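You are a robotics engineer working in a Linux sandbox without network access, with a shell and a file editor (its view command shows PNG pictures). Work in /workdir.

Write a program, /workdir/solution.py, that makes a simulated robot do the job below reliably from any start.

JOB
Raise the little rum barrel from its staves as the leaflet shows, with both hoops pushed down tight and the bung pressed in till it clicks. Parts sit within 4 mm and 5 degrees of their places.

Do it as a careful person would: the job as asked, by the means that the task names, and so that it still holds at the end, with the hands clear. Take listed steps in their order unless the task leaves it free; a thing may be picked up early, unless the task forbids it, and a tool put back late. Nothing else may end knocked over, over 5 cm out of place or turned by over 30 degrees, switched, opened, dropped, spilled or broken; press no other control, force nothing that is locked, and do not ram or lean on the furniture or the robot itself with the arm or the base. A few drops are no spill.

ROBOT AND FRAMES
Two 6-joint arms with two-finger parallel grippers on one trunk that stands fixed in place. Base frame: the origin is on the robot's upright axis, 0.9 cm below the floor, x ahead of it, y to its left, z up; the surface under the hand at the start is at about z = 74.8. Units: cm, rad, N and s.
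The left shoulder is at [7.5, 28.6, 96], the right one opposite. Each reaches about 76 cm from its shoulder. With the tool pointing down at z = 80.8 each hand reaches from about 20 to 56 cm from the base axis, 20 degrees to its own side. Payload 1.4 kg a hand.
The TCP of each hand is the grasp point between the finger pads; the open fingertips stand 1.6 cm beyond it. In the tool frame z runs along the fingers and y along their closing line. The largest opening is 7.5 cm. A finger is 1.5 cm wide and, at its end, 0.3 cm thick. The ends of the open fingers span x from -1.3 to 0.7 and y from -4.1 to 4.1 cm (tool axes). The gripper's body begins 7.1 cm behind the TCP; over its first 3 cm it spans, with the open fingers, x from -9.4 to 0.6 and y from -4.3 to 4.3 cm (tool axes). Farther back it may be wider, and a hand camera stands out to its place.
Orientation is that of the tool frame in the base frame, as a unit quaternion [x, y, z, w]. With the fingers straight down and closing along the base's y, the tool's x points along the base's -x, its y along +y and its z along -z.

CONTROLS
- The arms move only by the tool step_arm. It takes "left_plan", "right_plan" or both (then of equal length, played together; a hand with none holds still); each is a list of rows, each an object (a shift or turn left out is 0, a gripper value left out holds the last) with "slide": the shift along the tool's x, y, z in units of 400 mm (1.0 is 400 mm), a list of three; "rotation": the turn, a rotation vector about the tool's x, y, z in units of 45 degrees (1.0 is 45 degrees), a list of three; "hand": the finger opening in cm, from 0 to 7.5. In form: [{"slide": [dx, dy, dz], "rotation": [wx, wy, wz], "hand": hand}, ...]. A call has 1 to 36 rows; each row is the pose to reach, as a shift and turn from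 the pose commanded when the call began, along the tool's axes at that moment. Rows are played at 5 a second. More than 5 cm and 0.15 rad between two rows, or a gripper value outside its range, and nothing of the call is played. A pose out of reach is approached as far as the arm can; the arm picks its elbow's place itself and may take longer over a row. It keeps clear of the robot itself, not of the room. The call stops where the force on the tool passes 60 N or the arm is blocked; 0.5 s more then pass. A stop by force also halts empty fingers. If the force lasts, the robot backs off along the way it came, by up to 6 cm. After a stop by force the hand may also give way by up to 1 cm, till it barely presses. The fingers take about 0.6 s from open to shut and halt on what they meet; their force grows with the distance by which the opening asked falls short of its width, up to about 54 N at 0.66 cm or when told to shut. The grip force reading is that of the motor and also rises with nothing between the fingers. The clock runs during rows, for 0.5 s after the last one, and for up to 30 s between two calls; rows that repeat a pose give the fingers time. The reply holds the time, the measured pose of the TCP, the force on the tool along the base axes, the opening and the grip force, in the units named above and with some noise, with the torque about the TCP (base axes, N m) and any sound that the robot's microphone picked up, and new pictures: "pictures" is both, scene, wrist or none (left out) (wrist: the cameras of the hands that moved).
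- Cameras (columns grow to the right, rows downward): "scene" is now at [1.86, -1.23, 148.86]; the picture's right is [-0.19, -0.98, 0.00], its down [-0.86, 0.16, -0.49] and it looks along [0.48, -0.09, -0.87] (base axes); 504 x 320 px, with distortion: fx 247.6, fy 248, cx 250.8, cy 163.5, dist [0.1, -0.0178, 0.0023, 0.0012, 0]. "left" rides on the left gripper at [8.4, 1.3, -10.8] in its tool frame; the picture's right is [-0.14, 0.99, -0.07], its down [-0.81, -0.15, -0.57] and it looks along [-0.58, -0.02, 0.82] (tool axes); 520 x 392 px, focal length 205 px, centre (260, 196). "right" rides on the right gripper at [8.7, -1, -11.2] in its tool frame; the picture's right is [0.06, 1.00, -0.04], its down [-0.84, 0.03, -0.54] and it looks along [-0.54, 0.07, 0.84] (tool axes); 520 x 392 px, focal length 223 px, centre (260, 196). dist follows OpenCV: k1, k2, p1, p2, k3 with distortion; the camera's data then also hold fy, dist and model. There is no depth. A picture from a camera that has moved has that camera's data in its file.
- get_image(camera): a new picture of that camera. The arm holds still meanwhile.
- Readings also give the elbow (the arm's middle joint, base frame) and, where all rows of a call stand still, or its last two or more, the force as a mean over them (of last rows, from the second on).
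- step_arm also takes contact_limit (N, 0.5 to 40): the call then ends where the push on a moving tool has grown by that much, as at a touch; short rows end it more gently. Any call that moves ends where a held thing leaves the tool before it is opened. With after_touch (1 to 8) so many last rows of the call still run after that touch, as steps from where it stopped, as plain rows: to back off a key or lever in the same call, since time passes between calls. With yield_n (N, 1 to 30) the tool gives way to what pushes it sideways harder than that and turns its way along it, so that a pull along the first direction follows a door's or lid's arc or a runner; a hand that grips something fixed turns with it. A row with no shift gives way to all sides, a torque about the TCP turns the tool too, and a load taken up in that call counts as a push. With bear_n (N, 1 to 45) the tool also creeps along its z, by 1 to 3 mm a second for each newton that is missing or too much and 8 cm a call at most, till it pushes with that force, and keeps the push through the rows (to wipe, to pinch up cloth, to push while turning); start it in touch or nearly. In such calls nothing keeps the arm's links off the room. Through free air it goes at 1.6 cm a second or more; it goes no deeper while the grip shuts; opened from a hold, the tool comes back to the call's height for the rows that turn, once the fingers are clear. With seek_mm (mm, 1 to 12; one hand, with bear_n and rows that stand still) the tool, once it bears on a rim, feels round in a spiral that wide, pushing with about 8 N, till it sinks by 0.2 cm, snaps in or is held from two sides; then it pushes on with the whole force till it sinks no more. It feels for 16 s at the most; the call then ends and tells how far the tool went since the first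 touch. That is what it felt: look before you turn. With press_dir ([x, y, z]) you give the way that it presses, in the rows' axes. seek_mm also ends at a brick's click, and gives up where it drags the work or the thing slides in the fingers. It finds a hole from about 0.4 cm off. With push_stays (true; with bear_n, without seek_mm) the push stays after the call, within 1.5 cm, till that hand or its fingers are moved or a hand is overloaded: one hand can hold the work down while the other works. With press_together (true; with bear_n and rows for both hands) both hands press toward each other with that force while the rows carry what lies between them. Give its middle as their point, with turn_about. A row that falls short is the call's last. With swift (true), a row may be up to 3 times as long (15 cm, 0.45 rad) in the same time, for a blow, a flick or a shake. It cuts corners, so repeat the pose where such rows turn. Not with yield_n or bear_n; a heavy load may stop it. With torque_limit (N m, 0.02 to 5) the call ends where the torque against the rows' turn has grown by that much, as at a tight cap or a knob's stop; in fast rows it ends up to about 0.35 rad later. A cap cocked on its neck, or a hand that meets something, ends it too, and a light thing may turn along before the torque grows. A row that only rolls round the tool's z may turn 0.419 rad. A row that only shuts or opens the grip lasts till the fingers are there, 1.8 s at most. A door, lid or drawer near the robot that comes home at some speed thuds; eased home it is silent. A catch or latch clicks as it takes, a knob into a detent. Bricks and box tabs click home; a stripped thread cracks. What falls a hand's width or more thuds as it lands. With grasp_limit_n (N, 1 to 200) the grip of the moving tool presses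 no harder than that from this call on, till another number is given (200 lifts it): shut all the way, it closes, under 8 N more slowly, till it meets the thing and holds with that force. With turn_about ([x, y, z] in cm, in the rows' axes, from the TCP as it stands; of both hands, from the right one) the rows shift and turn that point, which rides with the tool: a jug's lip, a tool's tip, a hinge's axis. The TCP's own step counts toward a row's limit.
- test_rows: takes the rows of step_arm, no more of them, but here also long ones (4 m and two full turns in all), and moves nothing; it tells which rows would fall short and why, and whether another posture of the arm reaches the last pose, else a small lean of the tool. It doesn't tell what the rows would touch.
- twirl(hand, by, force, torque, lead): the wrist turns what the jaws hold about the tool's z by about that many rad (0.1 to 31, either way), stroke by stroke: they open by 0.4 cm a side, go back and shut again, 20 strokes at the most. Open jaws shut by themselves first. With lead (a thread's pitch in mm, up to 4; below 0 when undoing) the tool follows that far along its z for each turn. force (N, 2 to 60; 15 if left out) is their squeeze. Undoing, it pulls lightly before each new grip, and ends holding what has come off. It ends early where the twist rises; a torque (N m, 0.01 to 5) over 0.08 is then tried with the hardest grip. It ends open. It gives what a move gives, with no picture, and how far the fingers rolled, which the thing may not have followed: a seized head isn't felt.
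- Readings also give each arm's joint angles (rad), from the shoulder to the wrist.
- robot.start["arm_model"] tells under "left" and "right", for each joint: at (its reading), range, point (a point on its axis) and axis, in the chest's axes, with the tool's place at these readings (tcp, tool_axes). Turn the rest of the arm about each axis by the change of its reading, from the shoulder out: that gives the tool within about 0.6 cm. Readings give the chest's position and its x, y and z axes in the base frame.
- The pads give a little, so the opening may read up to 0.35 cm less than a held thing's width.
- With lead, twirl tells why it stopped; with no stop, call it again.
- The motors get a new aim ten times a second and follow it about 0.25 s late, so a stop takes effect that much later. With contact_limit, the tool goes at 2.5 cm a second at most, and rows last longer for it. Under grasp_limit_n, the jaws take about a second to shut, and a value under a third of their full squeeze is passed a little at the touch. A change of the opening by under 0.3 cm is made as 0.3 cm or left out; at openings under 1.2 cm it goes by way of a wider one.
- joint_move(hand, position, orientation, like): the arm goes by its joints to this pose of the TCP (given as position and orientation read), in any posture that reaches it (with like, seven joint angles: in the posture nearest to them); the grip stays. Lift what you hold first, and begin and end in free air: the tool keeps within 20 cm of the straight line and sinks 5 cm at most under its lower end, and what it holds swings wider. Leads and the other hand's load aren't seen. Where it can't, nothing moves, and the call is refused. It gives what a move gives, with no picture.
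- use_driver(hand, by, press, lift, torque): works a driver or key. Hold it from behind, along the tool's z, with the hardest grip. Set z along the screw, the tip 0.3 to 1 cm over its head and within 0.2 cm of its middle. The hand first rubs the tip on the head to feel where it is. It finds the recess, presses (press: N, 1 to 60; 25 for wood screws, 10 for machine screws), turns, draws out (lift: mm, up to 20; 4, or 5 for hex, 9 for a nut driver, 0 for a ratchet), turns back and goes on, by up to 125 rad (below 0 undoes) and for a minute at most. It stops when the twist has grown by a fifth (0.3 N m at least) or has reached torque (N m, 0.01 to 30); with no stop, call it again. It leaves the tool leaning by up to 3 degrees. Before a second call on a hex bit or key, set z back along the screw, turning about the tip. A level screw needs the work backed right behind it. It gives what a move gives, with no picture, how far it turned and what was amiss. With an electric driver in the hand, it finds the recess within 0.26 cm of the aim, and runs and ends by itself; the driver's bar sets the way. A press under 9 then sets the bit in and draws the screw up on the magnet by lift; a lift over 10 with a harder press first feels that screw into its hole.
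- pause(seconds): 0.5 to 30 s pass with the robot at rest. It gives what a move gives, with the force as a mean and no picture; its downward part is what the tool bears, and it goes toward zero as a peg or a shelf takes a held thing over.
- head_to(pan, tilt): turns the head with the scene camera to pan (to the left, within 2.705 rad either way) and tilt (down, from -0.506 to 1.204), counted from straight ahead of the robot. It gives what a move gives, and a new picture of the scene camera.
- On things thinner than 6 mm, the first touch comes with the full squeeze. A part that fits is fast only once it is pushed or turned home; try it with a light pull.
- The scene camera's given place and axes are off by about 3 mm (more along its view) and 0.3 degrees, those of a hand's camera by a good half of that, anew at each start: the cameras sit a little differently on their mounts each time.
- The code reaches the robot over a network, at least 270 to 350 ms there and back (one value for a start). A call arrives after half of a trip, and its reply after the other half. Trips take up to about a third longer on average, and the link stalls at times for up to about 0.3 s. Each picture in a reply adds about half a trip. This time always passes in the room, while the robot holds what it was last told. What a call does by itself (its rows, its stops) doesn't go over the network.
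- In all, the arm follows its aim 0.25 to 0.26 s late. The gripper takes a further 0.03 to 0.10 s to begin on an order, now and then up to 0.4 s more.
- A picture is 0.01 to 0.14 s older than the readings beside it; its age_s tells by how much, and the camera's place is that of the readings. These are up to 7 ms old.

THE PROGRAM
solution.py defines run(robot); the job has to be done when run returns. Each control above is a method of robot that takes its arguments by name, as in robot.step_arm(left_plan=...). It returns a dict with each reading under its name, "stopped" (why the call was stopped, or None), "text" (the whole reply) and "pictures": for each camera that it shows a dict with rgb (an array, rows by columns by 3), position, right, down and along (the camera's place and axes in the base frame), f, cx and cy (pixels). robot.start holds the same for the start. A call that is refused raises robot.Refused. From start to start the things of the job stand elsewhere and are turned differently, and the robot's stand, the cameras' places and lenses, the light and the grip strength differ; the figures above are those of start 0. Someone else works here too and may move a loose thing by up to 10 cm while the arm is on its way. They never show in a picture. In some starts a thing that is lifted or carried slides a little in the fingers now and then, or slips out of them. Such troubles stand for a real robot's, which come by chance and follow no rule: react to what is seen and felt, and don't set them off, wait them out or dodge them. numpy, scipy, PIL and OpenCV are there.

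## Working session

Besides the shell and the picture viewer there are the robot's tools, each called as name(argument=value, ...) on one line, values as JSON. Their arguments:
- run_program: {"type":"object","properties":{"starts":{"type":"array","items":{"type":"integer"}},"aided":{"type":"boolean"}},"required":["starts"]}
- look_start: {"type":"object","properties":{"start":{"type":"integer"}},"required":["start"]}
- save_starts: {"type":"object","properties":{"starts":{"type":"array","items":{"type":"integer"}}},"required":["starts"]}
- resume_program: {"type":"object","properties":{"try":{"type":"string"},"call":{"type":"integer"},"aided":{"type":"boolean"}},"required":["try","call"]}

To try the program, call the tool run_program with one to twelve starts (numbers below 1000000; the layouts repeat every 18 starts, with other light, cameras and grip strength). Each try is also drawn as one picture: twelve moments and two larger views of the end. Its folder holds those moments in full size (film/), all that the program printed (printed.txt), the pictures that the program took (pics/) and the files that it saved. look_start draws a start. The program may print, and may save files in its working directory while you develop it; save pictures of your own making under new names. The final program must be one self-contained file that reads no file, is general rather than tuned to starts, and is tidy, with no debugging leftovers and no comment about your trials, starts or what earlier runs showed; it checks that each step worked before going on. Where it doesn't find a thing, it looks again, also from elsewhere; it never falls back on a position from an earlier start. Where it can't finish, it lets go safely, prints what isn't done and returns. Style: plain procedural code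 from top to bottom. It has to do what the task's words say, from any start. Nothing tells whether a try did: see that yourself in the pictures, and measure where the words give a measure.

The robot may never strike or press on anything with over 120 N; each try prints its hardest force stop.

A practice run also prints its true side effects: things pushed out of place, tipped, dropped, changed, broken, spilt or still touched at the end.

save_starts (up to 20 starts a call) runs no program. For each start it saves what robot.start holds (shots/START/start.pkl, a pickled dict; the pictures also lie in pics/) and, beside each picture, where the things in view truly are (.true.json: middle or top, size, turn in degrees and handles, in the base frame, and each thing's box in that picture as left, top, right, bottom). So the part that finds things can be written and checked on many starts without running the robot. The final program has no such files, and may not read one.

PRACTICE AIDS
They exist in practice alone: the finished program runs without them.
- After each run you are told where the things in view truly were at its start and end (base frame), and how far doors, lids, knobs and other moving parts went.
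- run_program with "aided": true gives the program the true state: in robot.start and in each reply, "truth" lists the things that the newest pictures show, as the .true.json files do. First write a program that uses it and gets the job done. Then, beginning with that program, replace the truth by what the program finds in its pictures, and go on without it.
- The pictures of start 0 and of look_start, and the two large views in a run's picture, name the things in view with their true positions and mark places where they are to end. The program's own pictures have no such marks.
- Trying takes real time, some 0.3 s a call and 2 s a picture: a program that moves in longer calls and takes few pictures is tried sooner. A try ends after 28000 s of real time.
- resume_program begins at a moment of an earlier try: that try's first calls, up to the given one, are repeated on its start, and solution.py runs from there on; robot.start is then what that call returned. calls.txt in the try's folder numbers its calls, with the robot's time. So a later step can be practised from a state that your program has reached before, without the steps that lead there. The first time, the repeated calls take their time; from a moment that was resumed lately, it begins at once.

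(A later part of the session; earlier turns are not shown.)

```bash
cd /workdir && head -c 29000 src/8_taking.py
```

```text
# ---------------------------------------------------------------- taking things and passing them on

STAND_OFF = 5.0
PASSED_ON = STAVES + tuple(HOOPS)
PARTS = PASSED_ON + ("head", "bung")
SQUARE = np.array(rectangle(-1, 1, -1, 1, 0))
LEADING_POINTS = {kind: SQUARE * [0.5, 1.8, 0] + [-1.1, 0, -STAVE_END] if kind in STAVES else 0.6 * SHAPES[kind]["radius"] * SQUARE
                  for kind in SHAPES}


def grip_family(spots, frames, slants, depths, widths, costs=0.0):
    """Grips that meet a thing at these spots, close along the frames' y and come along their z, slanted about y."""
    spot, flip, slant, depth = grid(np.arange(len(spots)), [0, np.pi], slants, depths)
    T = (shift(*np.transpose(spots)) @ frames)[spot] @ spin(EZ, flip) @ spin(EY, -slant) @ shift(0.3 * depth, 0, depth - FINGERTIP)
    return {"T": T, "held": T, "slide": 0 * depth, "width": np.broadcast_to(widths, len(spots))[spot], "span": np.max(widths) + 0 * depth,
            "cost": np.broadcast_to(costs, len(spots))[spot] + 0.8 * (slant - 0.2) ** 2 + 0.4 / depth ** 2}


def scoop_family(rims, tilts, width, span):
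    """Grips that slide one finger under a raised rim, which tilts up as they shut. The rims' y points down, their z inward."""
    rim, flip, slant, tilt, drop = grid(np.arange(len(rims)), [0, np.pi], [-0.1, 0.25, 0.6], tilts, [0.45, 0.6, 0.8, 1.0])
    fingers = spin(EZ, flip) @ spin(EY, -slant) @ shift(0, 0, -FINGERTIP)
    return {"T": rims[rim] @ shift(0, drop, -0.3) @ spin(EX, -tilt) @ shift(0, -span / 2 - 0.4) @ fingers,
            "held": rims[rim] @ shift(0, -width / 2, np.minimum(drop / np.sin(tilt), 2.0)) @ fingers,
            "slide": np.minimum(0.6 + drop / np.tan(tilt), 2.3), "width": width + 0 * drop, "span": span + 0 * drop,
            "cost": 1 + 2 * (slant - 0.1) ** 2 + 2 * (np.sin(tilt) / drop) ** 2 + 0.3 / drop ** 2}


def stave_grips(size):
    """By the edges, or by the faces from a side or from an end."""
    def radii(z):
        return [np.interp(z, STAVE_SECTIONS[:, 0], column) for column in STAVE_SECTIONS.T[1:]]

    z, roll, way = grid([-5.0, -4.0, -3.0, -1.5, 0, 1.5, 4.0, 5.0], [-0.2, 0, 0.2], [1, -1])
    outside = radii(z)[1]
    families = [grip_family(size * np.c_[outside * np.cos(EIGHTH / 2) - STAVE_RADIUS, 0 * z, z],
                            spin(EZ, roll) @ spin(EY, way * np.pi / 2), [-0.6, -0.3, 0, 0.25, 0.5, 0.75, 1.0], [0.42, 0.55, 0.7, 0.9, 1.4],
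                            2 * size * outside * np.sin(EIGHTH / 2), 0.01 * (z + 2) ** 2 + 2.5 * abs(roll))]
    z, roll, way = grid([-5.2, -3.5, -1.8, 0, 1.4, 3.7], [-0.2, 0, 0.2], [1, -1])
    inside, outside = radii(z)
    families.append(grip_family(size * np.c_[(inside + outside) / 2 - STAVE_RADIUS, 0 * z, z],
                                spin(EY, -0.04 * z) @ spin(EZ, roll) @ spin(EX, way * np.pi / 2) @ spin(EZ, np.pi / 2),
                                [-0.4, -0.1, 0.2, 0.5, 0.8], [0.8, 1.4], size * (outside - inside), 0.01 * (z + 2) ** 2 + 3 * abs(roll)))
    for z, lean, way, depth in ((-6.3, 0.17, 0, 1.1), (6.27, -0.21, np.pi, 1.0)):
        inside, outside = radii(z)
        families.append(grip_family(size * np.array([[(inside + outside) / 2 - STAVE_RADIUS, 0, z]]),
                                    spin(EY, lean) @ spin(EX, way) @ spin(EZ, np.pi / 2), np.arange(-0.2, 0.9, 0.12), [depth],
                                    size * (outside - inside)))
        rim = shift(-0.5 * size, 0, np.sign(z) * size * STAVE_END) @ spin(EY, lean) @ spin(EX, way) @ spin(EZ, -np.pi / 2)
        families.append(scoop_family(rim[None], [0.2, 0.35, 0.5], size * 1.4, 6.6))
    z, way = grid([-6.5, -5.5, -4.5, -3, 4, 5, 6], [1, -1])
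    rims = shift(*size * np.array([radii(z)[1] * np.cos(EIGHTH / 2) - STAVE_RADIUS, way * radii(z)[1] * np.sin(EIGHTH / 2), z]))
    families.append(scoop_family(rims @ spin(EX, way * np.pi / 2) @ spin(EZ, -np.pi / 2), [0.4, 0.55, 0.7, 0.85], size * 1.3, 5.2))
    z, way = grid([-2, 0, 2], [1, -1])
    rims = shift(*size * np.array([radii(z)[0] - STAVE_RADIUS, 2.35 * way, z]))
    families.append(scoop_family(rims @ spin(EX, way * np.pi / 2) @ spin(EZ, np.pi / 2), [0.35, 0.5], size * 1.3, 5.2))
    return joined(families)


def round_grips(size, kind):
    """The head by its collar, the bung by its cap, a hoop or the foot's band by its wall."""
    around = spin(EZ, np.arange(24) * np.pi / 12)
    if kind in ("head", "bung"):
        height, width = (1.7, 3.12) if kind == "head" else (2.2, 2.52)
        number, roll = grid(np.arange(24), [-0.2, 0, 0.2] if kind == "head" else [-0.9, -0.8, -0.7, -0.5, 0, 0.5, 0.7, 0.8, 0.9])
        return grip_family(size * height * around[number, :3, 2], around[number] @ spin(EX, np.pi + roll), [-0.55, -0.28, 0, 0.28, 0.55],
                           [0.65], size * (width * np.cos(roll) + 1.3 * np.sin(abs(roll))), 6 * abs(roll))
    lower, upper, height = HOOPS.get(kind, (5.28, 6.29, BAND_HEIGHT))
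    return grip_family(size * apply(around, [[0, upper - 0.08, height]])[:, 0],
                       around @ spin(EX, np.pi + np.arctan2(lower - upper, height)), [-0.55, -0.28, 0, 0.28, 0.5, 0.75],
                       [0.55 * min(height, 3) * size], 0.3)


def grips_for(w, kind):
    """Poses of the tool on a thing, with its width there and what speaks against each. The firm ones serve in mid-air."""
    kind = kind.replace("tap", "oak")
    if kind not in w["grips"]:
        grips = w["grips"][kind] = stave_grips(w["size"]) if kind in STAVES else round_grips(w["size"], kind)
        grips["firm"] = (grips["cost"] < grips["cost"].min() + 0.15) | by_upper_end(grips) & (grips["slide"] == 0)
    return w["grips"][kind]


def by_upper_end(grips):
    return (grips["held"][:, 2, 3] > 5.3) & (grips["held"][:, 2, 2] < -0.5) & (grips["width"] < 3)


def reach_costs(w, hand, least, poses, *more):
    """How awkward these tool poses are for this arm, each together with the further ones, and its postures in them."""
    q, room = postures(w, hand, poses)
    for other in more:
        near, other_room = postures(w, hand, other)
        room = np.where(abs(near - q).max(-1) < 0.7, np.minimum(room, other_room), 0)
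    return np.where(room > least, 0.08 / np.maximum(room, 0.03), np.inf), q


def with_air(w, scene, q, costs, least, count=400):
    """Adds to the lowest of these costs for a lack of air around the postures; the others are given up."""
    best = np.argsort(costs)[:count]
    best, result = best[np.isfinite(costs[best])], np.full(len(costs), np.inf)
    if len(best):
        air = clearance(w, scene, q[best])
        result[best] = np.where(air > least, costs[best] + 0.1 / (air - least + 0.15).clip(0.1), np.inf)
    return result


def taking_costs(w, hand, thing, grips, onward=0.0, without=(), gaps=(1.8, 0.8)):
    """For each grip: how awkward it is to take the thing so from where it lies and go on, and the opening for it."""
    poses, lowest = thing["T"] @ grips["T"], hull(w, thing)[:, 2].min()
    scene = scene_for(w, hand, None, without, alone=True) | {"floor": lowest if abs(lowest - w["table"]) < 0.7 else w["table"]}
    costs, q = reach_costs(w, hand, 0.02, poses, poses @ shift(0, 0, -STAND_OFF), shift(-1, 0, 3) @ poses,
                           poses @ shift(0, 0, grips["slide"]))
    tips = apply(poses, FINGERTIP * EZ + SQUARE * [0.45, 0.5, 0] + SQUARE * EY * np.where(grips["slide"], grips["span"], grips["width"])[:, None, None] / 2)
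    costs += grips["cost"] + onward + np.where(tips[..., 2].min(1) > scene["floor"], 0, np.inf)
    costs += sum(6 / (1 + (norm(apply(poses, 3 * SQUARE) - apply(T, 3 * SQUARE)).max(1) / 2.5) ** 2) for T in thing["missed"])
    best, openings = np.full(len(costs), np.inf), np.zeros(len(costs))
    for span in np.unique(grips["span"]):
        for gap, extra in zip(gaps, (np.where(grips["slide"], np.inf, 0), 0.7)):
            scene["opening"] = min(span + gap, 7.5)
            tried = with_air(w, scene, q, np.where(grips["span"] == span, costs + extra, np.inf), 0.08, 500)
            for back in (1.5, STAND_OFF):
                tried = with_air(w, scene, joints_for(hand, poses @ shift(0, 0, -back)), tried, 0.15, 100)
            openings, best = np.where(tried < best, scene["opening"], openings), np.minimum(tried, best)
    return best, openings


def upright(thing, places):
    return thing["kind"] in STAVES and places[..., 2, 2].min() > 0.9


def hovering(thing, places):
    """Where a thing is held before it is set down at these places."""
    return places @ shift(1.5, 0, 4.5) if upright(thing, places) else shift(0, 0, 3.5) @ places


def placing_costs(w, hand, thing, grips, places, least_room, least_air):
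    """For each grip and each of these poses of the thing: how awkward it is to set it down there from above."""
    costs = np.full((len(grips["held"]), len(places)), np.inf)
    usable = by_upper_end(grips) if upright(thing, places) else grips["cost"] < grips["cost"].min() + (1.2 if thing["kind"] in PASSED_ON else 9)
    for family in (usable & (grips["width"] > 4), usable & (grips["width"] <= 4)):
        if family.any():
            poses, above = ((T @ grips["held"][family, None]).reshape(-1, 4, 4) for T in (places, hovering(thing, places)))
            reach, q = reach_costs(w, hand, least_room, poses, above, poses @ shift(0, 0, -3.5))
            scene = scene_for(w, hand, grips["width"][family].max() + 0.6, [thing], alone=True) | {"load": np.zeros((0, 3))}
            reach = reach.reshape(-1, len(places)) + grips["cost"][family, None]
            reach[reach.argsort().argsort() > 400 / family.sum()] = np.inf
            costs[family] = with_air(w, scene, q, reach.ravel(), least_air, 3000).reshape(reach.shape)
    return costs


def steer(w, hand, thing, place, eyes, within, tries=4):
    """Brings the tool, or what it holds, to a pose in the thing's frame, as seen by these hands."""
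    arm = w["arms"][hand]
    for _ in range(tries):
        glide(w, hand, thing["T"] @ place @ (inverse(arm["grip"]) if arm["held"] else pose()))
        check_hold(w, hand)
        look(w, *eyes)
        now = arm["held"]["T"] if arm["held"] else tool(w, hand)
        marks = w["size"] * LEADING_POINTS[arm["held"]["kind"]] if arm["held"] else FINGERTIP * np.array([EZ])
        miss = norm(apply(now, marks) - apply(thing["T"] @ place, marks)).max()
        say("  steer", hand, "miss", miss, apply(inverse(thing["T"] @ place) @ now, marks).mean(0) - marks.mean(0), np.degrees(difference(inverse(thing["T"] @ place) @ now, pose())[:3]))  # DEV
        if miss < within:
            break
    if miss > within + 0.6:
        raise RuntimeError("the %s hand stayed %.1f cm off its aim" % (hand, miss))


def confirm(w, thing):
    """Gives up the belief about a thing that the last look didn't bear out."""
    if thing["shown"] > 25 and thing["support"] < 0.45:
        if not holder(w, thing):
            lose(thing)
        raise RuntimeError("the %s is not where it was thought to be" % thing["kind"])


def close_on(w, hand, thing, grips, number):
    """Shuts the fingers on a thing, and checks its width between them."""
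    arm = w["arms"][hand]
    before = arm["opening"]
    set_fingers(w, hand, 0)
    if not max(grips["width"][number] - 0.55, 0.08) < arm["opening"] < grips["width"][number] + 0.4:
        set_fingers(w, hand, before)
        glide(w, hand, tool(w, hand) @ shift(0, 0, -STAND_OFF))
        raise RuntimeError("the %s hand missed its grip on the %s" % (hand, thing["kind"]))
    giver = holder(w, thing)
    if giver:
        w["arms"][giver]["held"] = None
    arm.update(held=thing, width=grips["width"][number])
    if grips["slide"][number]:
        put(w, thing, tool(w, hand) @ inverse(grips["held"][number]), [0.15] * 3 + [0.6] * 3)
    else:
        off_centre = (inverse(tool(w, hand)) @ thing["T"] @ grips["T"][number])[1, 3]
        put(w, thing, shift(*-off_centre * tool(w, hand)[:3, 1]) @ thing["T"], [0.06] * 3 + [0.3] * 3)


def approach(w, hand, thing, grip, opening):
    """Brings the tool to a pose on a thing that lies on the table."""
    park(w, OTHER[hand])
    travel(w, hand, joints_for(hand, thing["T"] @ grip @ shift(0, 0, -STAND_OFF)), opening)
    forget(w, thing["terms"], [0.03] * 3 + [0.2] * 3, 1.0)
    look(w, hand, reaches=(12, 7, 4, 2))
    confirm(w, thing)
    steer(w, hand, thing, grip @ shift(0, 0, -2), [hand], 0.3, 2)
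    confirm(w, thing)
    steer(w, hand, thing, grip, [hand], 0.15, 2)


def take(w, hand, thing, grips, number, opening):
    """Takes a thing from where it lies, and lifts it clear."""
    thing["missed"].append(thing["T"] @ grips["T"][number])
    approach(w, hand, thing, grips["T"][number], opening)
    if grips["slide"][number]:
        start = thing["T"] @ grips["T"][number]
        glide(w, hand, shift(*grips["slide"][number] * unit(start[:3, 2] * [1, 1, 0])) @ start, step=0.4)
    close_on(w, hand, thing, grips, number)
    lift(w, hand, 6)
    thing["missed"].clear()
    inspect(w, thing, hand)


def relocate(w, thing, guesses, *eyes):
    """Finds a thing that may have jumped to near any of these poses, the likeliest first."""
    views, found = [picture(w, hand) for hand in eyes], []
    others = [other for other in known(w, thing, the(w, "leaflet")) if any(in_sight(view, other, 42) for view in views)]
    for T in guesses:
        guess = {"kind": thing["kind"], "T": T}
        found.append((settle(w, views, guess, others, (14, 8, 4, 2), ANY_WAY / 2), guess["T"]))
        share, T = max(found, key=lambda pair: pair[0])
        if share > 0.85 - 0.005 * len(found):
            break
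    say("  inspect", len(found), found[0][0], share, difference(T, thing["T"]))  # DEV
    put(w, thing, T if share > 0.5 else thing["T"], [0.04] * 3 + [0.3] * 3)
    fit_world(w, views, (6, 4, 2), PLAY / 4, 42)
    dev_look(w, views)  # DEV
    return views


def slipped(w, thing):
    """Poses that a held thing may have got to by sliding or turning in the fingers."""
    fingers = tool(w, holder(w, thing))
    slips = w["dice"].normal(0, [0.12, 0.2, 0.06, 0.5, 0.1, 0.5], (40, 6)) * np.minimum(np.arange(40) / 10, 1.5)[:, None]
    return [fingers @ nudged(pose(), slip) @ inverse(fingers) @ thing["T"] for slip in slips]


def inspect(w, thing, *eyes):
    """Finds how a held thing sits in the hand."""
    study_staves(w, relocate(w, thing, slipped(w, thing), *eyes), [thing])


def lift(w, hand, height):
    """Raises the tool, and draws it in where the arm is too short for that."""
    start = tool(w, hand)
    inward = unit((arm_root(hand) - start[:3, 3]) * [1, 1, 0])
    poses = shift(*np.transpose(height * (EZ + np.arange(0, 1, 0.1)[:, None] * inward))) @ start
    glide(w, hand, poses[np.minimum(postures(w, hand, poses)[1], 0.02).argmax()])
    check_hold(w, hand)


def park(w, hand):
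    if norm(joints(w, hand) - PARKED) > 0.3:
        travel(w, hand, PARKED)


def crowding(many, one):
    """For each of many grips on a thing: how much that gripper and one in the other grip are in each other's way."""
    balls = np.r_[PALM_BALLS, [(0, 0, 0.6, 1), (-0.8, 0, -1.4, 1.7), (-2, 0, -4.4, 2.8)]]
    gaps = (cdist(apply(many, balls[:, :3]).reshape(-1, 3), apply(one, balls[:, :3])) - balls[:, 3]).min(1)
    gaps = (gaps.reshape(len(many), -1) - balls[:, 3]).min(1)
    return np.where(gaps > 1, 2 / gaps.clip(1, 4), np.inf)


def meeting_poses(w, count):
    return pose(Rotation.random(count, random_state=w["dice"]).as_matrix(),
                w["dice"].uniform([26, -20, w["table"] + 10], [48, 20, w["table"] + 34], (count, 3)))


def passing_costs(w, grips, held):
    """For each giving hand, each firm grip of the other, and each of these tool poses of its own: how awkward that is."""
    firm, marks = grips["T"][grips["firm"]], [[0, 0, 0], [-4, 0, -16], [9, 0, -12]]
    if "chances" not in grips:
        poses = meeting_poses(w, 5000)
        left, right = (np.float32([postures(w, hand, poses @ T)[1] > 0.15 for T in firm]) for hand in HANDS)
        grips["chances"] = {"left": right @ left.T, "right": left @ right.T}
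    like = cdist(apply(held, marks).reshape(-1, 9), apply(firm, marks).reshape(-1, 9)).argmin(1)
    costs = np.array([crowding(held, T) for T in firm]) + grips["cost"][grips["firm"], None] + 0.7
    return {hand: costs + 5 / (grips["chances"][hand][:, like] + 0.5) for hand in HANDS}


def onward_costs(w, thing, grips, places):
    """For each hand and grip: how awkward it is to get the thing to one of the places, from hand to hand if need be."""
    placing = onward = {hand: placing_costs(w, hand, thing, grips, places, 0.14, 0.0).min(1) for hand in HANDS}
    if thing["kind"] in PASSED_ON:
        passing = grips["passing"] = grips.get("passing") or passing_costs(w, grips, grips["held"])
        for _ in range(3):
            onward = {hand: np.minimum(placing[hand], (passing[hand] + onward[OTHER[hand]][grips["firm"], None]).min(0)) for hand in HANDS}
    say("placing", [placing[hand].min() for hand in HANDS])  # DEV
    return onward


def plan_meeting(w, giver, grips, onward, variety):
    """The giver's posture for passing on what it holds, and the grip in which the other hand takes it."""
    arm, taker = w["arms"][giver], OTHER[giver]
    own, back, poses = inverse(arm["grip"]), shift(0, 0, -STAND_OFF), meeting_poses(w, 40000)
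    costs = np.where(grips["firm"], onward, np.inf)
    costs[grips["firm"]] += passing_costs(w, grips, own[None])[giver][:, 0]
    chosen = np.argsort(costs + w["dice"].uniform(0, variety, len(costs)))[:15]
    giving, _ = reach_costs(w, giver, 0.1, poses @ own, poses @ own @ back)
    giving += 0.03 * (poses[:, 2, 3] - w["table"]) + 0.1 * (12 - inside_table(w, poses[:, :3, 3])).clip(0)
    giving += 0.1 * (18 - norm(poses[:, :2, 3] - site_of(w))).clip(0)
    poses, giving = poses[np.isfinite(giving)], giving[np.isfinite(giving)]
    tools = poses @ grips["T"][chosen, None]
    total = reach_costs(w, taker, 0.1, tools, tools @ back)[0] + giving + costs[chosen, None]
    scenes = scene_for(w, giver, alone=True), scene_for(w, taker, 7.5, alone=True)
    for k, n in zip(*np.unravel_index(np.argsort(total, None)[:min(np.isfinite(total).sum(), 600)], total.shape)):
        giver_q = joints_for(giver, poses[n] @ own @ np.array([pose(), back]))
        taker_q = joints_for(taker, tools[k, n] @ np.array([pose(), back]))
        (a, radii), (b, _) = arm_balls(giver, giver_q, arm["width"] + 2), arm_balls(taker, taker_q, grips["width"][chosen[k]] + 2)
        gaps = norm(a[:, None, :, None] - b[None, :, None]) - radii - radii[:, None]
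        if (gaps.min() > 0.8 and min(gaps[..., -10:].min(), gaps[..., -10:, :].min()) > 3
                and min(clearance(w, scene, q).min() for scene, q in zip(scenes, (giver_q, taker_q))) > 2.5):
            return giver_q[0], chosen[k]
    return None


def pass_on(w, giver, posture, grips, number):
    """Passes what one hand holds to the other."""
    taker, thing, grip = OTHER[giver], w["arms"][giver]["held"], grips["T"][number]
    park(w, taker)
    travel(w, giver, posture)
    inspect(w, thing, giver)
    travel(w, taker, joints_for(taker, thing["T"] @ grip @ shift(0, 0, -STAND_OFF)), min(grips["width"][number] + 2.2, 7.5))
    inspect(w, thing, *HANDS)
    confirm(w, thing)
    steer(w, taker, thing, grip @ shift(0, 0, -3), HANDS, 0.4, 2)
    steer(w, taker, thing, grip, HANDS, 0.15, 3)
    close_on(w, taker, thing, grips, number)
    set_fingers(w, giver, w["arms"][giver]["width"] + 2)
    glide(w, giver, tool(w, giver) @ shift(0, 0, -STAND_OFF))
    check_hold(w, taker)
    inspect(w, thing, *HANDS)
    confirm(w, thing)


def present_grip(w, hand):
    arm = w["arms"][hand]
    return {"held": inverse(arm["grip"])[None], "width": np.array([arm["width"]]), "cost": np.zeros(1)}


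def burden(w, thing):
    """The things that lie on this one."""
    own = skin(w, thing)
    plan, found = cKDTree(own[:, :2]), []
    for other in known(w, thing, the(w, "leaflet")):
        points = skin(w, other)
        gap, below = plan.query(points[:, :2], distance_upper_bound=0.25)
        rise = points[gap < 1, 2] - own[below[gap < 1], 2]
        if len(rise) > 10 and rise.mean() > 0.5 and not other["kind"].endswith("block"):
            found.append(other)
    return found


def pick_up(w, things, grips, onward):
    """Takes the handiest of these like things, those near the foot first. Tells whether any could be taken."""
    options = []
    for thing in things:
        for hand in HANDS if not burden(w, thing) and len(thing["missed"]) < 2 else ():
            costs, openings = taking_costs(w, hand, thing, grips, onward[hand])
            costs += 0.2 * min(norm(thing["T"][:2, 3] - site_of(w) - [5, 0]), 25)
            options.append((costs.min(), hand, thing, grips, costs.argmin(), openings[costs.argmin()]))
    cost, *choice = min(options, key=lambda option: option[0], default=[np.inf])
    if np.isfinite(cost):
        say("take", choice[1]["kind"], choice[1]["T"][:3, 3], choice[0], "costs", np.array([o[0] for o in options]).round(1), "grip", grips["T"][choice[3]][:3, 3], grips["T"][choice[3]][:3, 2], choice[4])  # DEV
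        take(w, *choice)
    return np.isfinite(cost)


def fetch(w, things, places):
    """Gets the handiest of these like things into a hand that can set it at one of the places. Gives hand and place."""
    lay_aside(w, things)
    kind = things[0]["kind"]
    grips = grips_for(w, kind)
    onward = onward_costs(w, things[0], grips, places)
    if not any(holder(w, thing) for thing in things) and not pick_up(w, things, grips, onward):
        for thing in things:
            del thing["missed"][:-1]
        any(free_up(w, thing, site_of(w)) for thing in things)
        raise RuntimeError("no hand could take the %s as it lay" % kind)
    thing = next(thing for thing in things if holder(w, thing))
    for _ in range(6):
        if thing["kind"] != kind:
            raise RuntimeError("the stave in hand is no %s" % kind)
        hand = holder(w, thing)
        snap(w, "held")  # DEV
        costs = placing_costs(w, hand, thing, present_grip(w, hand), places, 0.05, -0.35)[0]
        if np.isfinite(costs.min()):
            return hand, costs.argmin()
        meetings = (plan_meeting(w, hand, grips, onward[OTHER[hand]], variety) for variety in (0.5, 0.5, 3, 6, 6))
        meeting = kind in PASSED_ON and next(filter(None, meetings), None)
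        if not meeting:
            break
        say("pass", hand, meeting[0], grips["T"][meeting[1]][:3, 3], grips["T"][meeting[1]][:3, 2])  # DEV
        pass_on(w, hand, meeting[0], grips, meeting[1])
    raise RuntimeError("no hand can bring the %s to its place" % kind)


def let_go(w, hand, gap=0.6):
    arm = w["arms"][hand]
    thing, arm["held"] = arm["held"], None
    set_fingers(w, hand, max(arm["width"], arm["opening"]) + gap)
    put(w, thing, thing["T"], [0.04] * 3 + [0.3] * 3)
    glide(w, hand, tool(w, hand) @ shift(0, 0, -3.5))


# ---------------------------------------------------------------- making room on the table

def plan_of(w, things):
    """The things' outlines as seen from above."""
    return cKDTree(np.concatenate([hull(w, thing)[::2, :2] for thing in things] + [np.zeros((1, 2))]))


def free_places(w, thing, site, turn=None):
    """Poses in which a thing can lie, or touch if turned so, on the bare table, clear of the others and of the barrel's site."""
    x, y, yaw, side = w["dice"].uniform([24, -48, 0, 0], [56, 48, 2 * np.pi, 1], (3000, 4)).T
    places = shift(x, y) @ spin(EZ, yaw)
    if turn is not None:
        places = places @ pose(turn)
    elif thing["kind"] in STAVES:
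        places = places @ spin(EY, np.where((side > 0.5) | (thing["kind"] == "tap stave"), -np.pi / 2, np.pi / 2))
    points = apply(places, carrying(w, {}, thing, pose())["load"])
    places[:, 2, 3] += w["table"] - (w["size"] * SHAPES[thing["kind"]]["quads"] @ places[:, 2, :3].T).min((0, 1))
    air = np.minimum(plan_of(w, known(w, thing)).query(points[..., :2], distance_upper_bound=9)[0], inside_table(w, points) - 2)
    air = np.minimum(air, norm(points[..., :2] - site) - 11).min(1)
    return places[np.argsort(0.02 * norm(places[:, :2, 3] - [35, 0]) - air.clip(max=3.5))[:min((air > 0.8).sum(), 50)]]


def set_down(w, thing, places):
    """Takes a thing to one of these poses on the table."""
    if not len(places):
        raise RuntimeError("no room on the table for the %s" % thing["kind"])
    hand, number = fetch(w, [thing], places)
    say("set down", thing["kind"], places[number][:3, 3])  # DEV
    park(w, OTHER[hand])
    travel(w, hand, joints_for(hand, hovering(thing, places[number]) @ inverse(w["arms"][hand]["grip"])))
    look(w, hand)
    for height in (1.2, -0.1):
        steer(w, hand, {"T": shift(0, 0, height)}, places[number], [hand], 0.4, 2)
    let_go(w, hand, 1.2)
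    look(w, hand, reaches=(12, 7, 4, 2))
    park(w, hand)
    confirm(w, thing)


def ease_of_taking(w, thing, without=()):
    return min(taking_costs(w, hand, thing, grips_for(w, thing["kind"]), 0, without)[0].min() for hand in HANDS)


def shoves(w, thing):
    """Ways to push or drag a thing along the table: a frame at its outline or top with x along the way, the stroke, and its pose then."""
    is_stave, axis = thing["kind"] in STAVES, thing["T"][:3, 2]
    for number in range(0, 8, 1 + is_stave):
        frame = shift(*thing["T"][:2, 3], w["table"]) @ spin(EZ, np.arctan2(axis[1], axis[0]) + number * EIGHTH)
        points = apply(inverse(frame), hull(w, thing))
        for aside, stroke in [(0, 4), (0, 8)] + [(-5.5, 4.5), (5.5, 4.5)] * (is_stave and number % 4 == 2):
            across = points[abs(points[:, 1] - aside) < 1.2, 0]
            move = spin(EZ, -np.arctan(stroke / aside)) if aside else shift(stroke)
            if len(across):
                yield (frame @ shift(across.max() - 0.5 if thing["kind"] in HOOPS else across.min(), aside), stroke,
                       frame @ move @ inverse(frame) @ thing["T"])
        if is_stave and abs(thing["T"][2, 0]) > 0.9:
            yield frame @ shift(1, 0, points[norm(points[:, :2]) < 1.5, 2].max()), 8, shift(*8 * frame[:3, 0]) @ thing["T"]


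def plan_shove(w, thing):
    """The push with shut fingers that makes a thing easiest to take: its cost, the hand, its first and last pose,
    the thing's pose then, and whether the fingers are on top."""
    back, yaw, pitch = grid([0.7, 1.2, 1.8], [-0.5, 0, 0.5], [-0.5, 0, 0.3, 0.55, 0.75, 0.9])
    hooks = grip_family(np.outer(-back, EX), spin(EZ, yaw) @ spin(EY, pitch) @ END_FOR_END @ spin(EZ, np.pi / 2),
                        [-0.3, 0, 0.3, 0.6], [1.0], 0.0, abs(yaw) + 2 * pitch ** 2)
    tips = apply(hooks["T"], FINGERTIP * EZ + SQUARE * [0.6, 0.25, 0])
    hooks["T"][:, :3, 3] += np.c_[-np.repeat(back, len(tips) // len(back)), 0 * tips[:, 0, 0], 0.3 + np.ptp(tips[..., 2], axis=1) / 2] - tips.mean(1)
    lying = [other for other in loose(w, *PARTS) if other is not thing and not upright(other, other["T"])]
    firm, light = (cKDTree(np.concatenate([hull(w, other) for other in group] + [np.zeros((1, 3))])) for group in (known(w, thing, *lying), lying))
    best, points = (np.inf,), w["size"] * SHAPES[thing["kind"]]["edge"][::3]
    for frame, stroke, result in shoves(w, thing):
        swept = apply(tool_line(thing["T"], result, 1.5)[1:], points)
        cost = sum(weight * np.isfinite(tree.query(swept, distance_upper_bound=0.4)[0]).any(1).mean() for weight, tree in ((12, firm), (4, light)))
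        if inside_table(w, result[:3, 3]) < 6 or cost > 8:
            continue
        far = min(norm(result[:2, 3] - arm_root(hand)[:2]) for hand in HANDS)
        cost += min(ease_of_taking(w, thing | {"T": result}, [thing]), 8) + 0.2 * abs(far - 40)
        cost += (frame[2, 3] > w["table"] + 0.5) + w["dice"].uniform(0, 1)
        tools = hooks | {"T": inverse(thing["T"]) @ frame @ hooks["T"]}
        ends = frame @ shift(stroke + 0.5) @ hooks["T"]
        for hand in HANDS if cost < best[0] else ():
            reach, q = reach_costs(w, hand, 0.02, ends, shift(0, 0, 3) @ ends)
            costs = taking_costs(w, hand, thing, tools, cost + with_air(w, scene_for(w, hand, 0, [thing], True), q, reach, 0.1), gaps=[0])[0]
            if costs.min() < best[0]:
                best = (costs.min(), hand, tools["T"][costs.argmin()], inverse(thing["T"]) @ ends[costs.argmin()], result,
                        frame[2, 3] > w["table"] + 0.5)
    return best


def shove(w, thing):
    """Pushes a thing to where it can be taken. Tells whether there was a way to."""
    cost, *plan = plan_shove(w, thing)
    if plan:
        hand, first, last, result, on_top = plan
        say("shove", thing["kind"], thing["T"][:3, 3], "to", result[:3, 3], hand, cost, on_top)  # DEV
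        approach(w, hand, thing, first, 0)
        if on_top:
            glide(w, hand, shift(0, 0, -0.7) @ thing["T"] @ first, push=-4 * EZ)
        glide(w, hand, shift(0, 0, -0.7 * on_top) @ thing["T"] @ last, step=0.4, push=-4 * on_top * EZ)
        thing["T"] = result
        lift(w, h
```

```bash
cd /workdir && tail -c +29001 src/8_taking.py
```

```text
and, 5)
        park(w, hand)
        lose(thing)
        look_around(w)
    return bool(plan)


def neighbours(w, thing):
    """The loose parts close to a thing, the nearest first."""
    plan = plan_of(w, [thing])
    gaps = [(plan.query(hull(w, other)[::3, :2])[0].min() - 0.3 * (hull(w, other)[:, 2].max() - w["table"]), other)
            for other in loose(w, *PARTS) if other is not thing]
    return [other for gap, other in sorted(gaps, key=lambda pair: pair[0]) if gap < 3]


def free_up(w, thing, site, depth=2):
    """Does one thing toward getting at a part: lays aside what is in its way, or pushes it. Tells whether it could."""
    above, near = burden(w, thing), neighbours(w, thing)
    crowded = above or np.isfinite(ease_of_taking(w, thing, near))
    if not crowded and shove(w, thing):
        return True
    for other in above or near:
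        if not burden(w, other) and np.isfinite(ease_of_taking(w, other)):
            set_down(w, other, free_places(w, other, site))
            return True
    return bool(crowded and shove(w, thing)) or depth > 0 and any(free_up(w, other, site, depth - 1) for other in near)
```

```bash
cd /workdir && cat dev/s.sh; cat dev/r1.py; cat dev/hooks.py; ls; ls tries 2>/dev/null | tail -10
```

```text
# s.sh run [pattern]: short story of a run
for d in /workdir/runs/$1*; do echo "== $d"; grep -E "${2:-seated|take|pass|TROU|stock|shove|set down|Error|inspect [0-9][0-9]}" $d/log.txt | cut -c1-${3:-150}; done
RESUME = None
MOST_TROUBLES = 4
def run(robot):
    w = dev_world(robot, RESUME)
    try:
        if not RESUME: get_bearings(w)
        build(w)
        say('LEFT', [s[0] for s in steps_left(w)])
        if not steps_left(w):
            for hand in HANDS: attempt(w, withdraw, hand)
        snap(w, 'end')
    except Exception:
        say(traceback.format_exc())


# ---- development hooks
import pickle, time, sys, traceback, glob
DEV = dict(n=0, t0=time.time(), log=None, truth=[], clock=0)
np.set_printoptions(precision=2, suppress=True, linewidth=200)
def say(*a):
    if DEV['log'] is None: DEV['log'] = open('log.txt', 'w', buffering=1) if DEV.get('live') else sys.stdout
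    print(DEV['n'], *[('%.2f' % x if isinstance(x, (float, np.floating)) else np.array(x) if isinstance(x, list) and x and isinstance(x[0], (float, np.floating)) else x) for x in a], file=DEV['log'])
class Counting:
    def __init__(self, robot): self._r = robot
    def __getattr__(self, k):
        v = getattr(self._r, k)
        if k in ('start', 'Refused'): return v
        def call(**kw):
            r = v(**kw)
            DEV['n'] += 1
            DEV['clock'] = r.get('clock', DEV['clock'])
            if r.get('pictures') and r.get('truth'): DEV['truth'] = r['truth']
            return r
        return call
def dev_reply(w, hand, reply):
    arm = w['arms'][hand]
    extra = [l for l in reply['text'].split('\n') if l.strip() and not l.startswith(('left_', 'right_', 'left joints', 'right joints', 'chest', 'head', 'clock'))]
    extra = [l for l in extra if 'played' not in l or reply['stopped']]
    err = 1000 * (arm['read'] - arm['aim']) if 'aim' in arm else np.zeros(6)
    if DEV.get('live'):
        with open('moves.pkl', 'ab') as f: pickle.dump(dict(n=DEV['n'], hand=hand, cmd=DEV.get('cmd'), aim=arm.get('aim'), read=arm['read'], F=reply[hand + '_wrist_force'], M=reply[hand + '_ft_torque'], held=arm['held'] and arm['held']['kind'], grip=arm.get('grip'), stopped=reply['stopped']), f)
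    say('     .', hand[0], tool(w, hand)[:3, 3], 'op', arm['opening'], 'F', np.round(reply[hand + '_wrist_force']).astype(int), 'e', np.round(err).astype(int), *extra)
def dev_overlay(w, view, sc=2):
    things = [t for t in known(w) if t['kind'] != 'leaflet' and in_sight(view, t, 60)]
    im = cv2.resize(view['rgb'][..., ::-1], None, fx=sc, fy=sc, interpolation=cv2.INTER_CUBIC); F = faces_in_view(w, view, things)
    for t in things:
        m = edge_matches(w, view, F, t, 2)
        if m:
            ok = (m['quality'] * (abs(m['offset']) < 1)).max(1) > .15
            for p, o in zip(m['spots'], ok): cv2.circle(im, tuple(np.round(((p + .5) * sc - .5) * 4).astype(int)), 4, (0, 255, 0) if o else (255, 0, 255), -1, cv2.LINE_8, 2)
    return im
def dev_look(w, views):
    if DEV.get('live'):
        os.makedirs('looks', exist_ok=True)
        pickle.dump(dict(size=w['size'], table=w['table'], inside=w['inside'].astype(np.float16), things=w['things'], arms=w['arms'], truth=DEV['truth'], doubt=w['doubt'].astype(np.float32),
                         views=[{k: v[k] for k in ('hand', 'f', 'centre', 'T', 'read', 'way', 'terms', 'call')} for v in views]), open('looks/%d.pkl' % DEV['n'], 'wb'))
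    eye = views[0]['T'][:3, 3]
    near = sorted([t for t in known(w) if t.get('shown', 0) > 20], key=lambda t: norm(t['T'][:3, 3] - eye) - 99 * bool(holder(w, t)) - 10 * (t['kind'] == 'foot'))[:5]
    say('    look', ''.join(v['hand'][0] for v in views), ' '.join('%s%s %d/%d' % ('*' * bool(holder(w, t)), t['kind'][:4], 100 * t['support'], t['shown']) for t in near))
def snap(w, tag):
    say('SNAP', tag, 'real %d s, clock %d, cpu %d, size %.3f' % (time.time() - DEV['t0'], DEV['clock'], time.process_time(), w['size']))
    if DEV.get('live'): pickle.dump({k: v for k, v in w.items() if k not in ('robot', 'grips')}, open('snap%d.pkl' % DEV['n'], 'wb'))
def dev_world(robot, resume=None):
    DEV['live'] = True
    robot = Counting(robot)
    if resume:
        w = pickle.load(open(glob.glob('/workdir/runs/%s*/snap%d.pkl' % resume)[0], 'rb')); w['robot'] = robot; DEV['n'] = resume[1]
    else: w = new_world(robot)
    w['dbg'] = []; w['grips'] = {}
    w.setdefault('gathered', 0); w.setdefault('clicked', False)
    for t in w['things']: t.setdefault('missed', []); t.setdefault('ends', 0); t.setdefault('tap', np.array([5.0 * (t['kind'] == 'tap stave'), 0]))
    if not resume: pickle.dump((robot.start, robot.start.get('truth')), open('start.pkl', 'wb'))
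    return w
TOP = GROOVE_HEIGHT + 2 * STAVE_END
def rel(w, kind):
    T = inverse(the(w, 'foot')['T']) @ the(w, kind)['T']
    say('REL', kind, T[:3, 3], 'z/size %.2f' % (T[2, 3] / w['size']), 'tilt', np.degrees(T[:2, 2]), 'sup %.2f' % the(w, kind)['support'])
def leans(w):
    F = the(w, 'foot')['T']
    say('LEANS', np.array([np.degrees(difference(inverse(F @ stave_seat(w, t['seat'])) @ t['T'], pose())[:2]) for t in sorted([t for t in w['things'] if t['kind'] in STAVES and t['seat'] is not None], key=lambda t: t['seat'])]).T.round(1).tolist())
__pycache__
build.sh
dev
pics
runs
shots
solution.py
src
src_bak037
start0
tab.py
```

```bash
cd /workdir && dev/s.sh 039_start29 'TROUBLE|step |shove|site|set down|take head|Not done' 220 | tail -50
```

```text
bash: dev/s.sh: Permission denied
```

```bash
cd /workdir && chmod +x dev/*.sh; dev/s.sh 039_start29 'TROUBLE|step |shove|site|set down|take head|Not done' 220 | tail -50
```

```text
== /workdir/runs/039_start29
38 SNAP step foot real 86 s, clock 41, cpu 24, size 0.993
38 site [46.62 -6.95] []
41 TROUBLE the oak stave is not where it was thought to be 10 ['attempt', 'ready_foot', 'gather_parts', 'move_part', 'set_down', 'fetch', 'pick_up', 'take', 'approach', 'confirm']
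41 SNAP step foot real 131 s, clock 80, cpu 34, size 0.993
88 TROUBLE the right arm was stopped: out of reach 6 ['attempt', 'recover', 'look_around', 'travel', 'follow', 'play_rows']
88 SNAP step foot real 206 s, clock 200, cpu 35, size 0.993
135 TROUBLE the right arm was stopped: out of reach 6 ['attempt', 'recover', 'look_around', 'travel', 'follow', 'play_rows']
135 SNAP step foot real 279 s, clock 316, cpu 36, size 0.993
200 site [46.67 -7.03] []
225 SNAP step stave 1 real 422 s, clock 565, cpu 49, size 0.994
283 SNAP step stave 2 real 490 s, clock 639, cpu 53, size 0.994
383 SNAP step stave 3 real 623 s, clock 781, cpu 61, size 0.994
473 SNAP step stave 4 real 746 s, clock 914, cpu 68, size 0.994
489 TROUBLE the left hand missed its grip on the oak stave 7 ['attempt', 'raise_stave', 'bring', 'fetch', 'pick_up', 'take', 'close_on']
489 SNAP step stave 4 real 772 s, clock 957, cpu 69, size 0.994
500 TROUBLE the right hand stayed 1.0 cm off its aim 8 ['attempt', 'raise_stave', 'bring', 'fetch', 'pick_up', 'take', 'approach', 'steer']
500 SNAP step stave 4 real 787 s, clock 979, cpu 71, size 0.994
620 SNAP step stave 5 real 968 s, clock 1194, cpu 82, size 0.993
745 SNAP step stave 6 real 1157 s, clock 1383, cpu 90, size 0.993
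854 SNAP step stave 7 real 1311 s, clock 1550, cpu 98, size 0.993
966 SNAP step stave 8 real 1482 s, clock 1731, cpu 105, size 0.993
974 TROUBLE the oak stave is not where it was thought to be 8 ['attempt', 'raise_stave', 'bring', 'fetch', 'pick_up', 'take', 'approach', 'confirm']
974 SNAP step stave 8 real 1497 s, clock 1760, cpu 106, size 0.993
1130 SNAP step wide hoop real 1743 s, clock 2073, cpu 118, size 0.993
1260 SNAP step head real 2089 s, clock 2309, cpu 128, size 0.993
1265 shove head [32.29 -5.   74.33] to [36.25  1.95 74.33] right 3.77 False
1336 TROUBLE no hand could take the head as it lay 4 ['attempt', 'fit_head', 'bring', 'fetch']
1336 SNAP step head real 2229 s, clock 2506, cpu 139, size 0.993
1336 shove head [34.8  -1.98 74.39] to [31.53 -4.28 74.39] left 4.04 False
1407 TROUBLE no hand could take the head as it lay 4 ['attempt', 'fit_head', 'bring', 'fetch']
1407 SNAP step head real 2343 s, clock 2681, cpu 148, size 0.993
1450 shove head [32.9  -3.75 74.37] to [34.61 -0.13 74.37] right 4.26 False
1522 TROUBLE no hand could take the head as it lay 4 ['attempt', 'fit_head', 'bring', 'fetch']
1522 SNAP step head real 2529 s, clock 2965, cpu 163, size 0.993
1522 shove head [34.39 -1.07 74.35] to [31.65 -3.98 74.35] left 3.76 False
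1591 TROUBLE no hand could take the head as it lay 4 ['attempt', 'fit_head', 'bring', 'fetch']
1591 SNAP step head real 2647 s, clock 3148, cpu 175, size 0.993
1622 TROUBLE the right arm was stopped: out of reach 6 ['attempt', 'recover', 'look_around', 'travel', 'follow', 'play_rows']
```

```bash
cd /workdir && grep -E "^(8[5-8]|13[3-5]|162[0-2]) " runs/039_start29/log.txt | cut -c1-330; sed -n '88p;135p' runs/039_start29/calls.txt | cut -c1-300; cat dev/plan.py | head -30; cat dev/lk.py | head -30
```

```text
87      . r [ 48.56 -36.31 101.33] op 0.00 F [6 2 2] e [ 57  27 -15 -30 -23 -13] right hand out of reach, approached as far as the arm can: row 26 (row 26: joint 4 at its end (1 is at the shoulder); short by 1.0 cm and 0.035 rad)
88 TROUBLE the right arm was stopped: out of reach 6 ['attempt', 'recover', 'look_around', 'travel', 'follow', 'play_rows']
88 SNAP step foot real 206 s, clock 200, cpu 35, size 0.993
134      . r [ 48.03 -33.67  99.39] op 0.00 F [2 1 1] e [ 91  33 -43 -69 -22 -31] right hand out of reach, approached as far as the arm can: row 26 (row 26: joint 4 at its end (1 is at the shoulder); short by 0.9 cm and 0.035 rad)
135 TROUBLE the right arm was stopped: out of reach 6 ['attempt', 'recover', 'look_around', 'travel', 'follow', 'play_rows']
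135 SNAP step foot real 279 s, clock 316, cpu 36, size 0.993
1621      . r [ 45.95 -37.38  99.16] op 0.00 F [4 2 1] e [ 35  -2   3 -41 -23 -19] right hand out of reach, approached as far as the arm can: row 31 (row 31: joint 4 at its end (1 is at the shoulder); short by 1.8 cm and 0.052 rad)
1622 TROUBLE the right arm was stopped: out of reach 6 ['attempt', 'recover', 'look_around', 'travel', 'follow', 'play_rows']
1622 LEFT ['head', 'small hoop', 'bung']
1622 SNAP end real 2696 s, clock 3229, cpu 175, size 0.993
88 200.8 s joint_move
135 316.6 s joint_move
# plan view of a belief
def plan_pic(w,sc=5):
    im=np.full((75*sc,150*sc,3),255,np.uint8)
    x,y=np.meshgrid(np.arange(90,15,-1/sc),np.arange(75,-75,-1/sc),indexing='ij'); im[inside_table(w,np.stack([x,y],-1))>0]=(235,215,200)
    P=[(p,t['kind']) for t in known(w) for p in skin(w,t)]
    for p,k in sorted(P,key=lambda a:a[0][2]):
        h=np.clip((p[2]-w['table'])/8,0,1); c={'oak stave':(0,110,200),'tap stave':(0,0,255),'foot':(90,90,90),'leaflet':(200,0,200),'head':(0,200,200),'bung':(0,0,0)}.get(k,(0,160,0) if 'block' in k else (200,60,0))
        cv2.circle(im,(int((75-p[1])*sc),int((90-p[0])*sc)),1,tuple(int(v*(1-.6*h)) for v in c),-1)
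    return im
# lk.py run cols scale call[l|r][:x0,y0,x1,y1] ...
exec(open('/workdir/dev/ld.py').read())
def load_look(D,n):
    d=pickle.load(open(f'{D}/looks/{n}.pkl','rb')); w=dict(d,dice=np.random.default_rng(0),dbg=[]); w['doubt']=w['doubt'].astype(float); V=[]; w['inside']=d['inside'].astype(np.float32) if 'inside' in d else pickle.load(open(glob.glob(D+'/snap*')[0],'rb'))['inside']
    for v in d['views']:
        calls=[int(l.split()[0]) for l in open(D+'/calls.txt') if 'get_image' in l]; F=sorted(glob.glob(D+'/pics/*.png'),key=lambda f:int(f.split('/')[-1].split('_')[0]))
        rgb=cv2.imread(F[calls.index(v['call']-int(os.environ.get('K',0)))-len(calls)])[...,::-1]
        V.append(new_view(w,v['hand'],dict(rgb=rgb,f=v['f'],cx=v['centre'][0]+.5,cy=v['centre'][1]+.5))|v)
    return w,V
def rundir(s): 
    a=s.split('_'); return sorted(glob.glob('/workdir/runs/%03d_*%s'%(int(a[0]),'start'+a[1] if len(a)>1 else '')))[0]
if __name__=='__main__':
    D=rundir(sys.argv[1]); ims=[]; sc=float(sys.argv[3])
    for a in sys.argv[4:]:
        a,_,crop=a.partition(':'); n=int(a.rstrip('lr-')); w,V=load_look(D,n)
        for v in V:
            if a.rstrip('-')[-1] in 'lr' and v['hand'][0]!=a.rstrip('-')[-1]: continue
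            im=dev_overlay(w,v,sc) if a[-1]!='-' else cv2.resize(v['rgb'][...,::-1],None,fx=sc,fy=sc,interpolation=cv2.INTER_CUBIC)
            if crop: c=[int(sc*int(x)) for x in crop.split(',')]; im=im[c[1]:c[3],c[0]:c[2]].copy()
            cv2.putText(im,str(n)+v['hand'][0],(3,14),0,.5,(0,255,255)); ims.append(im)
    sheet(ims,int(sys.argv[2]))
```

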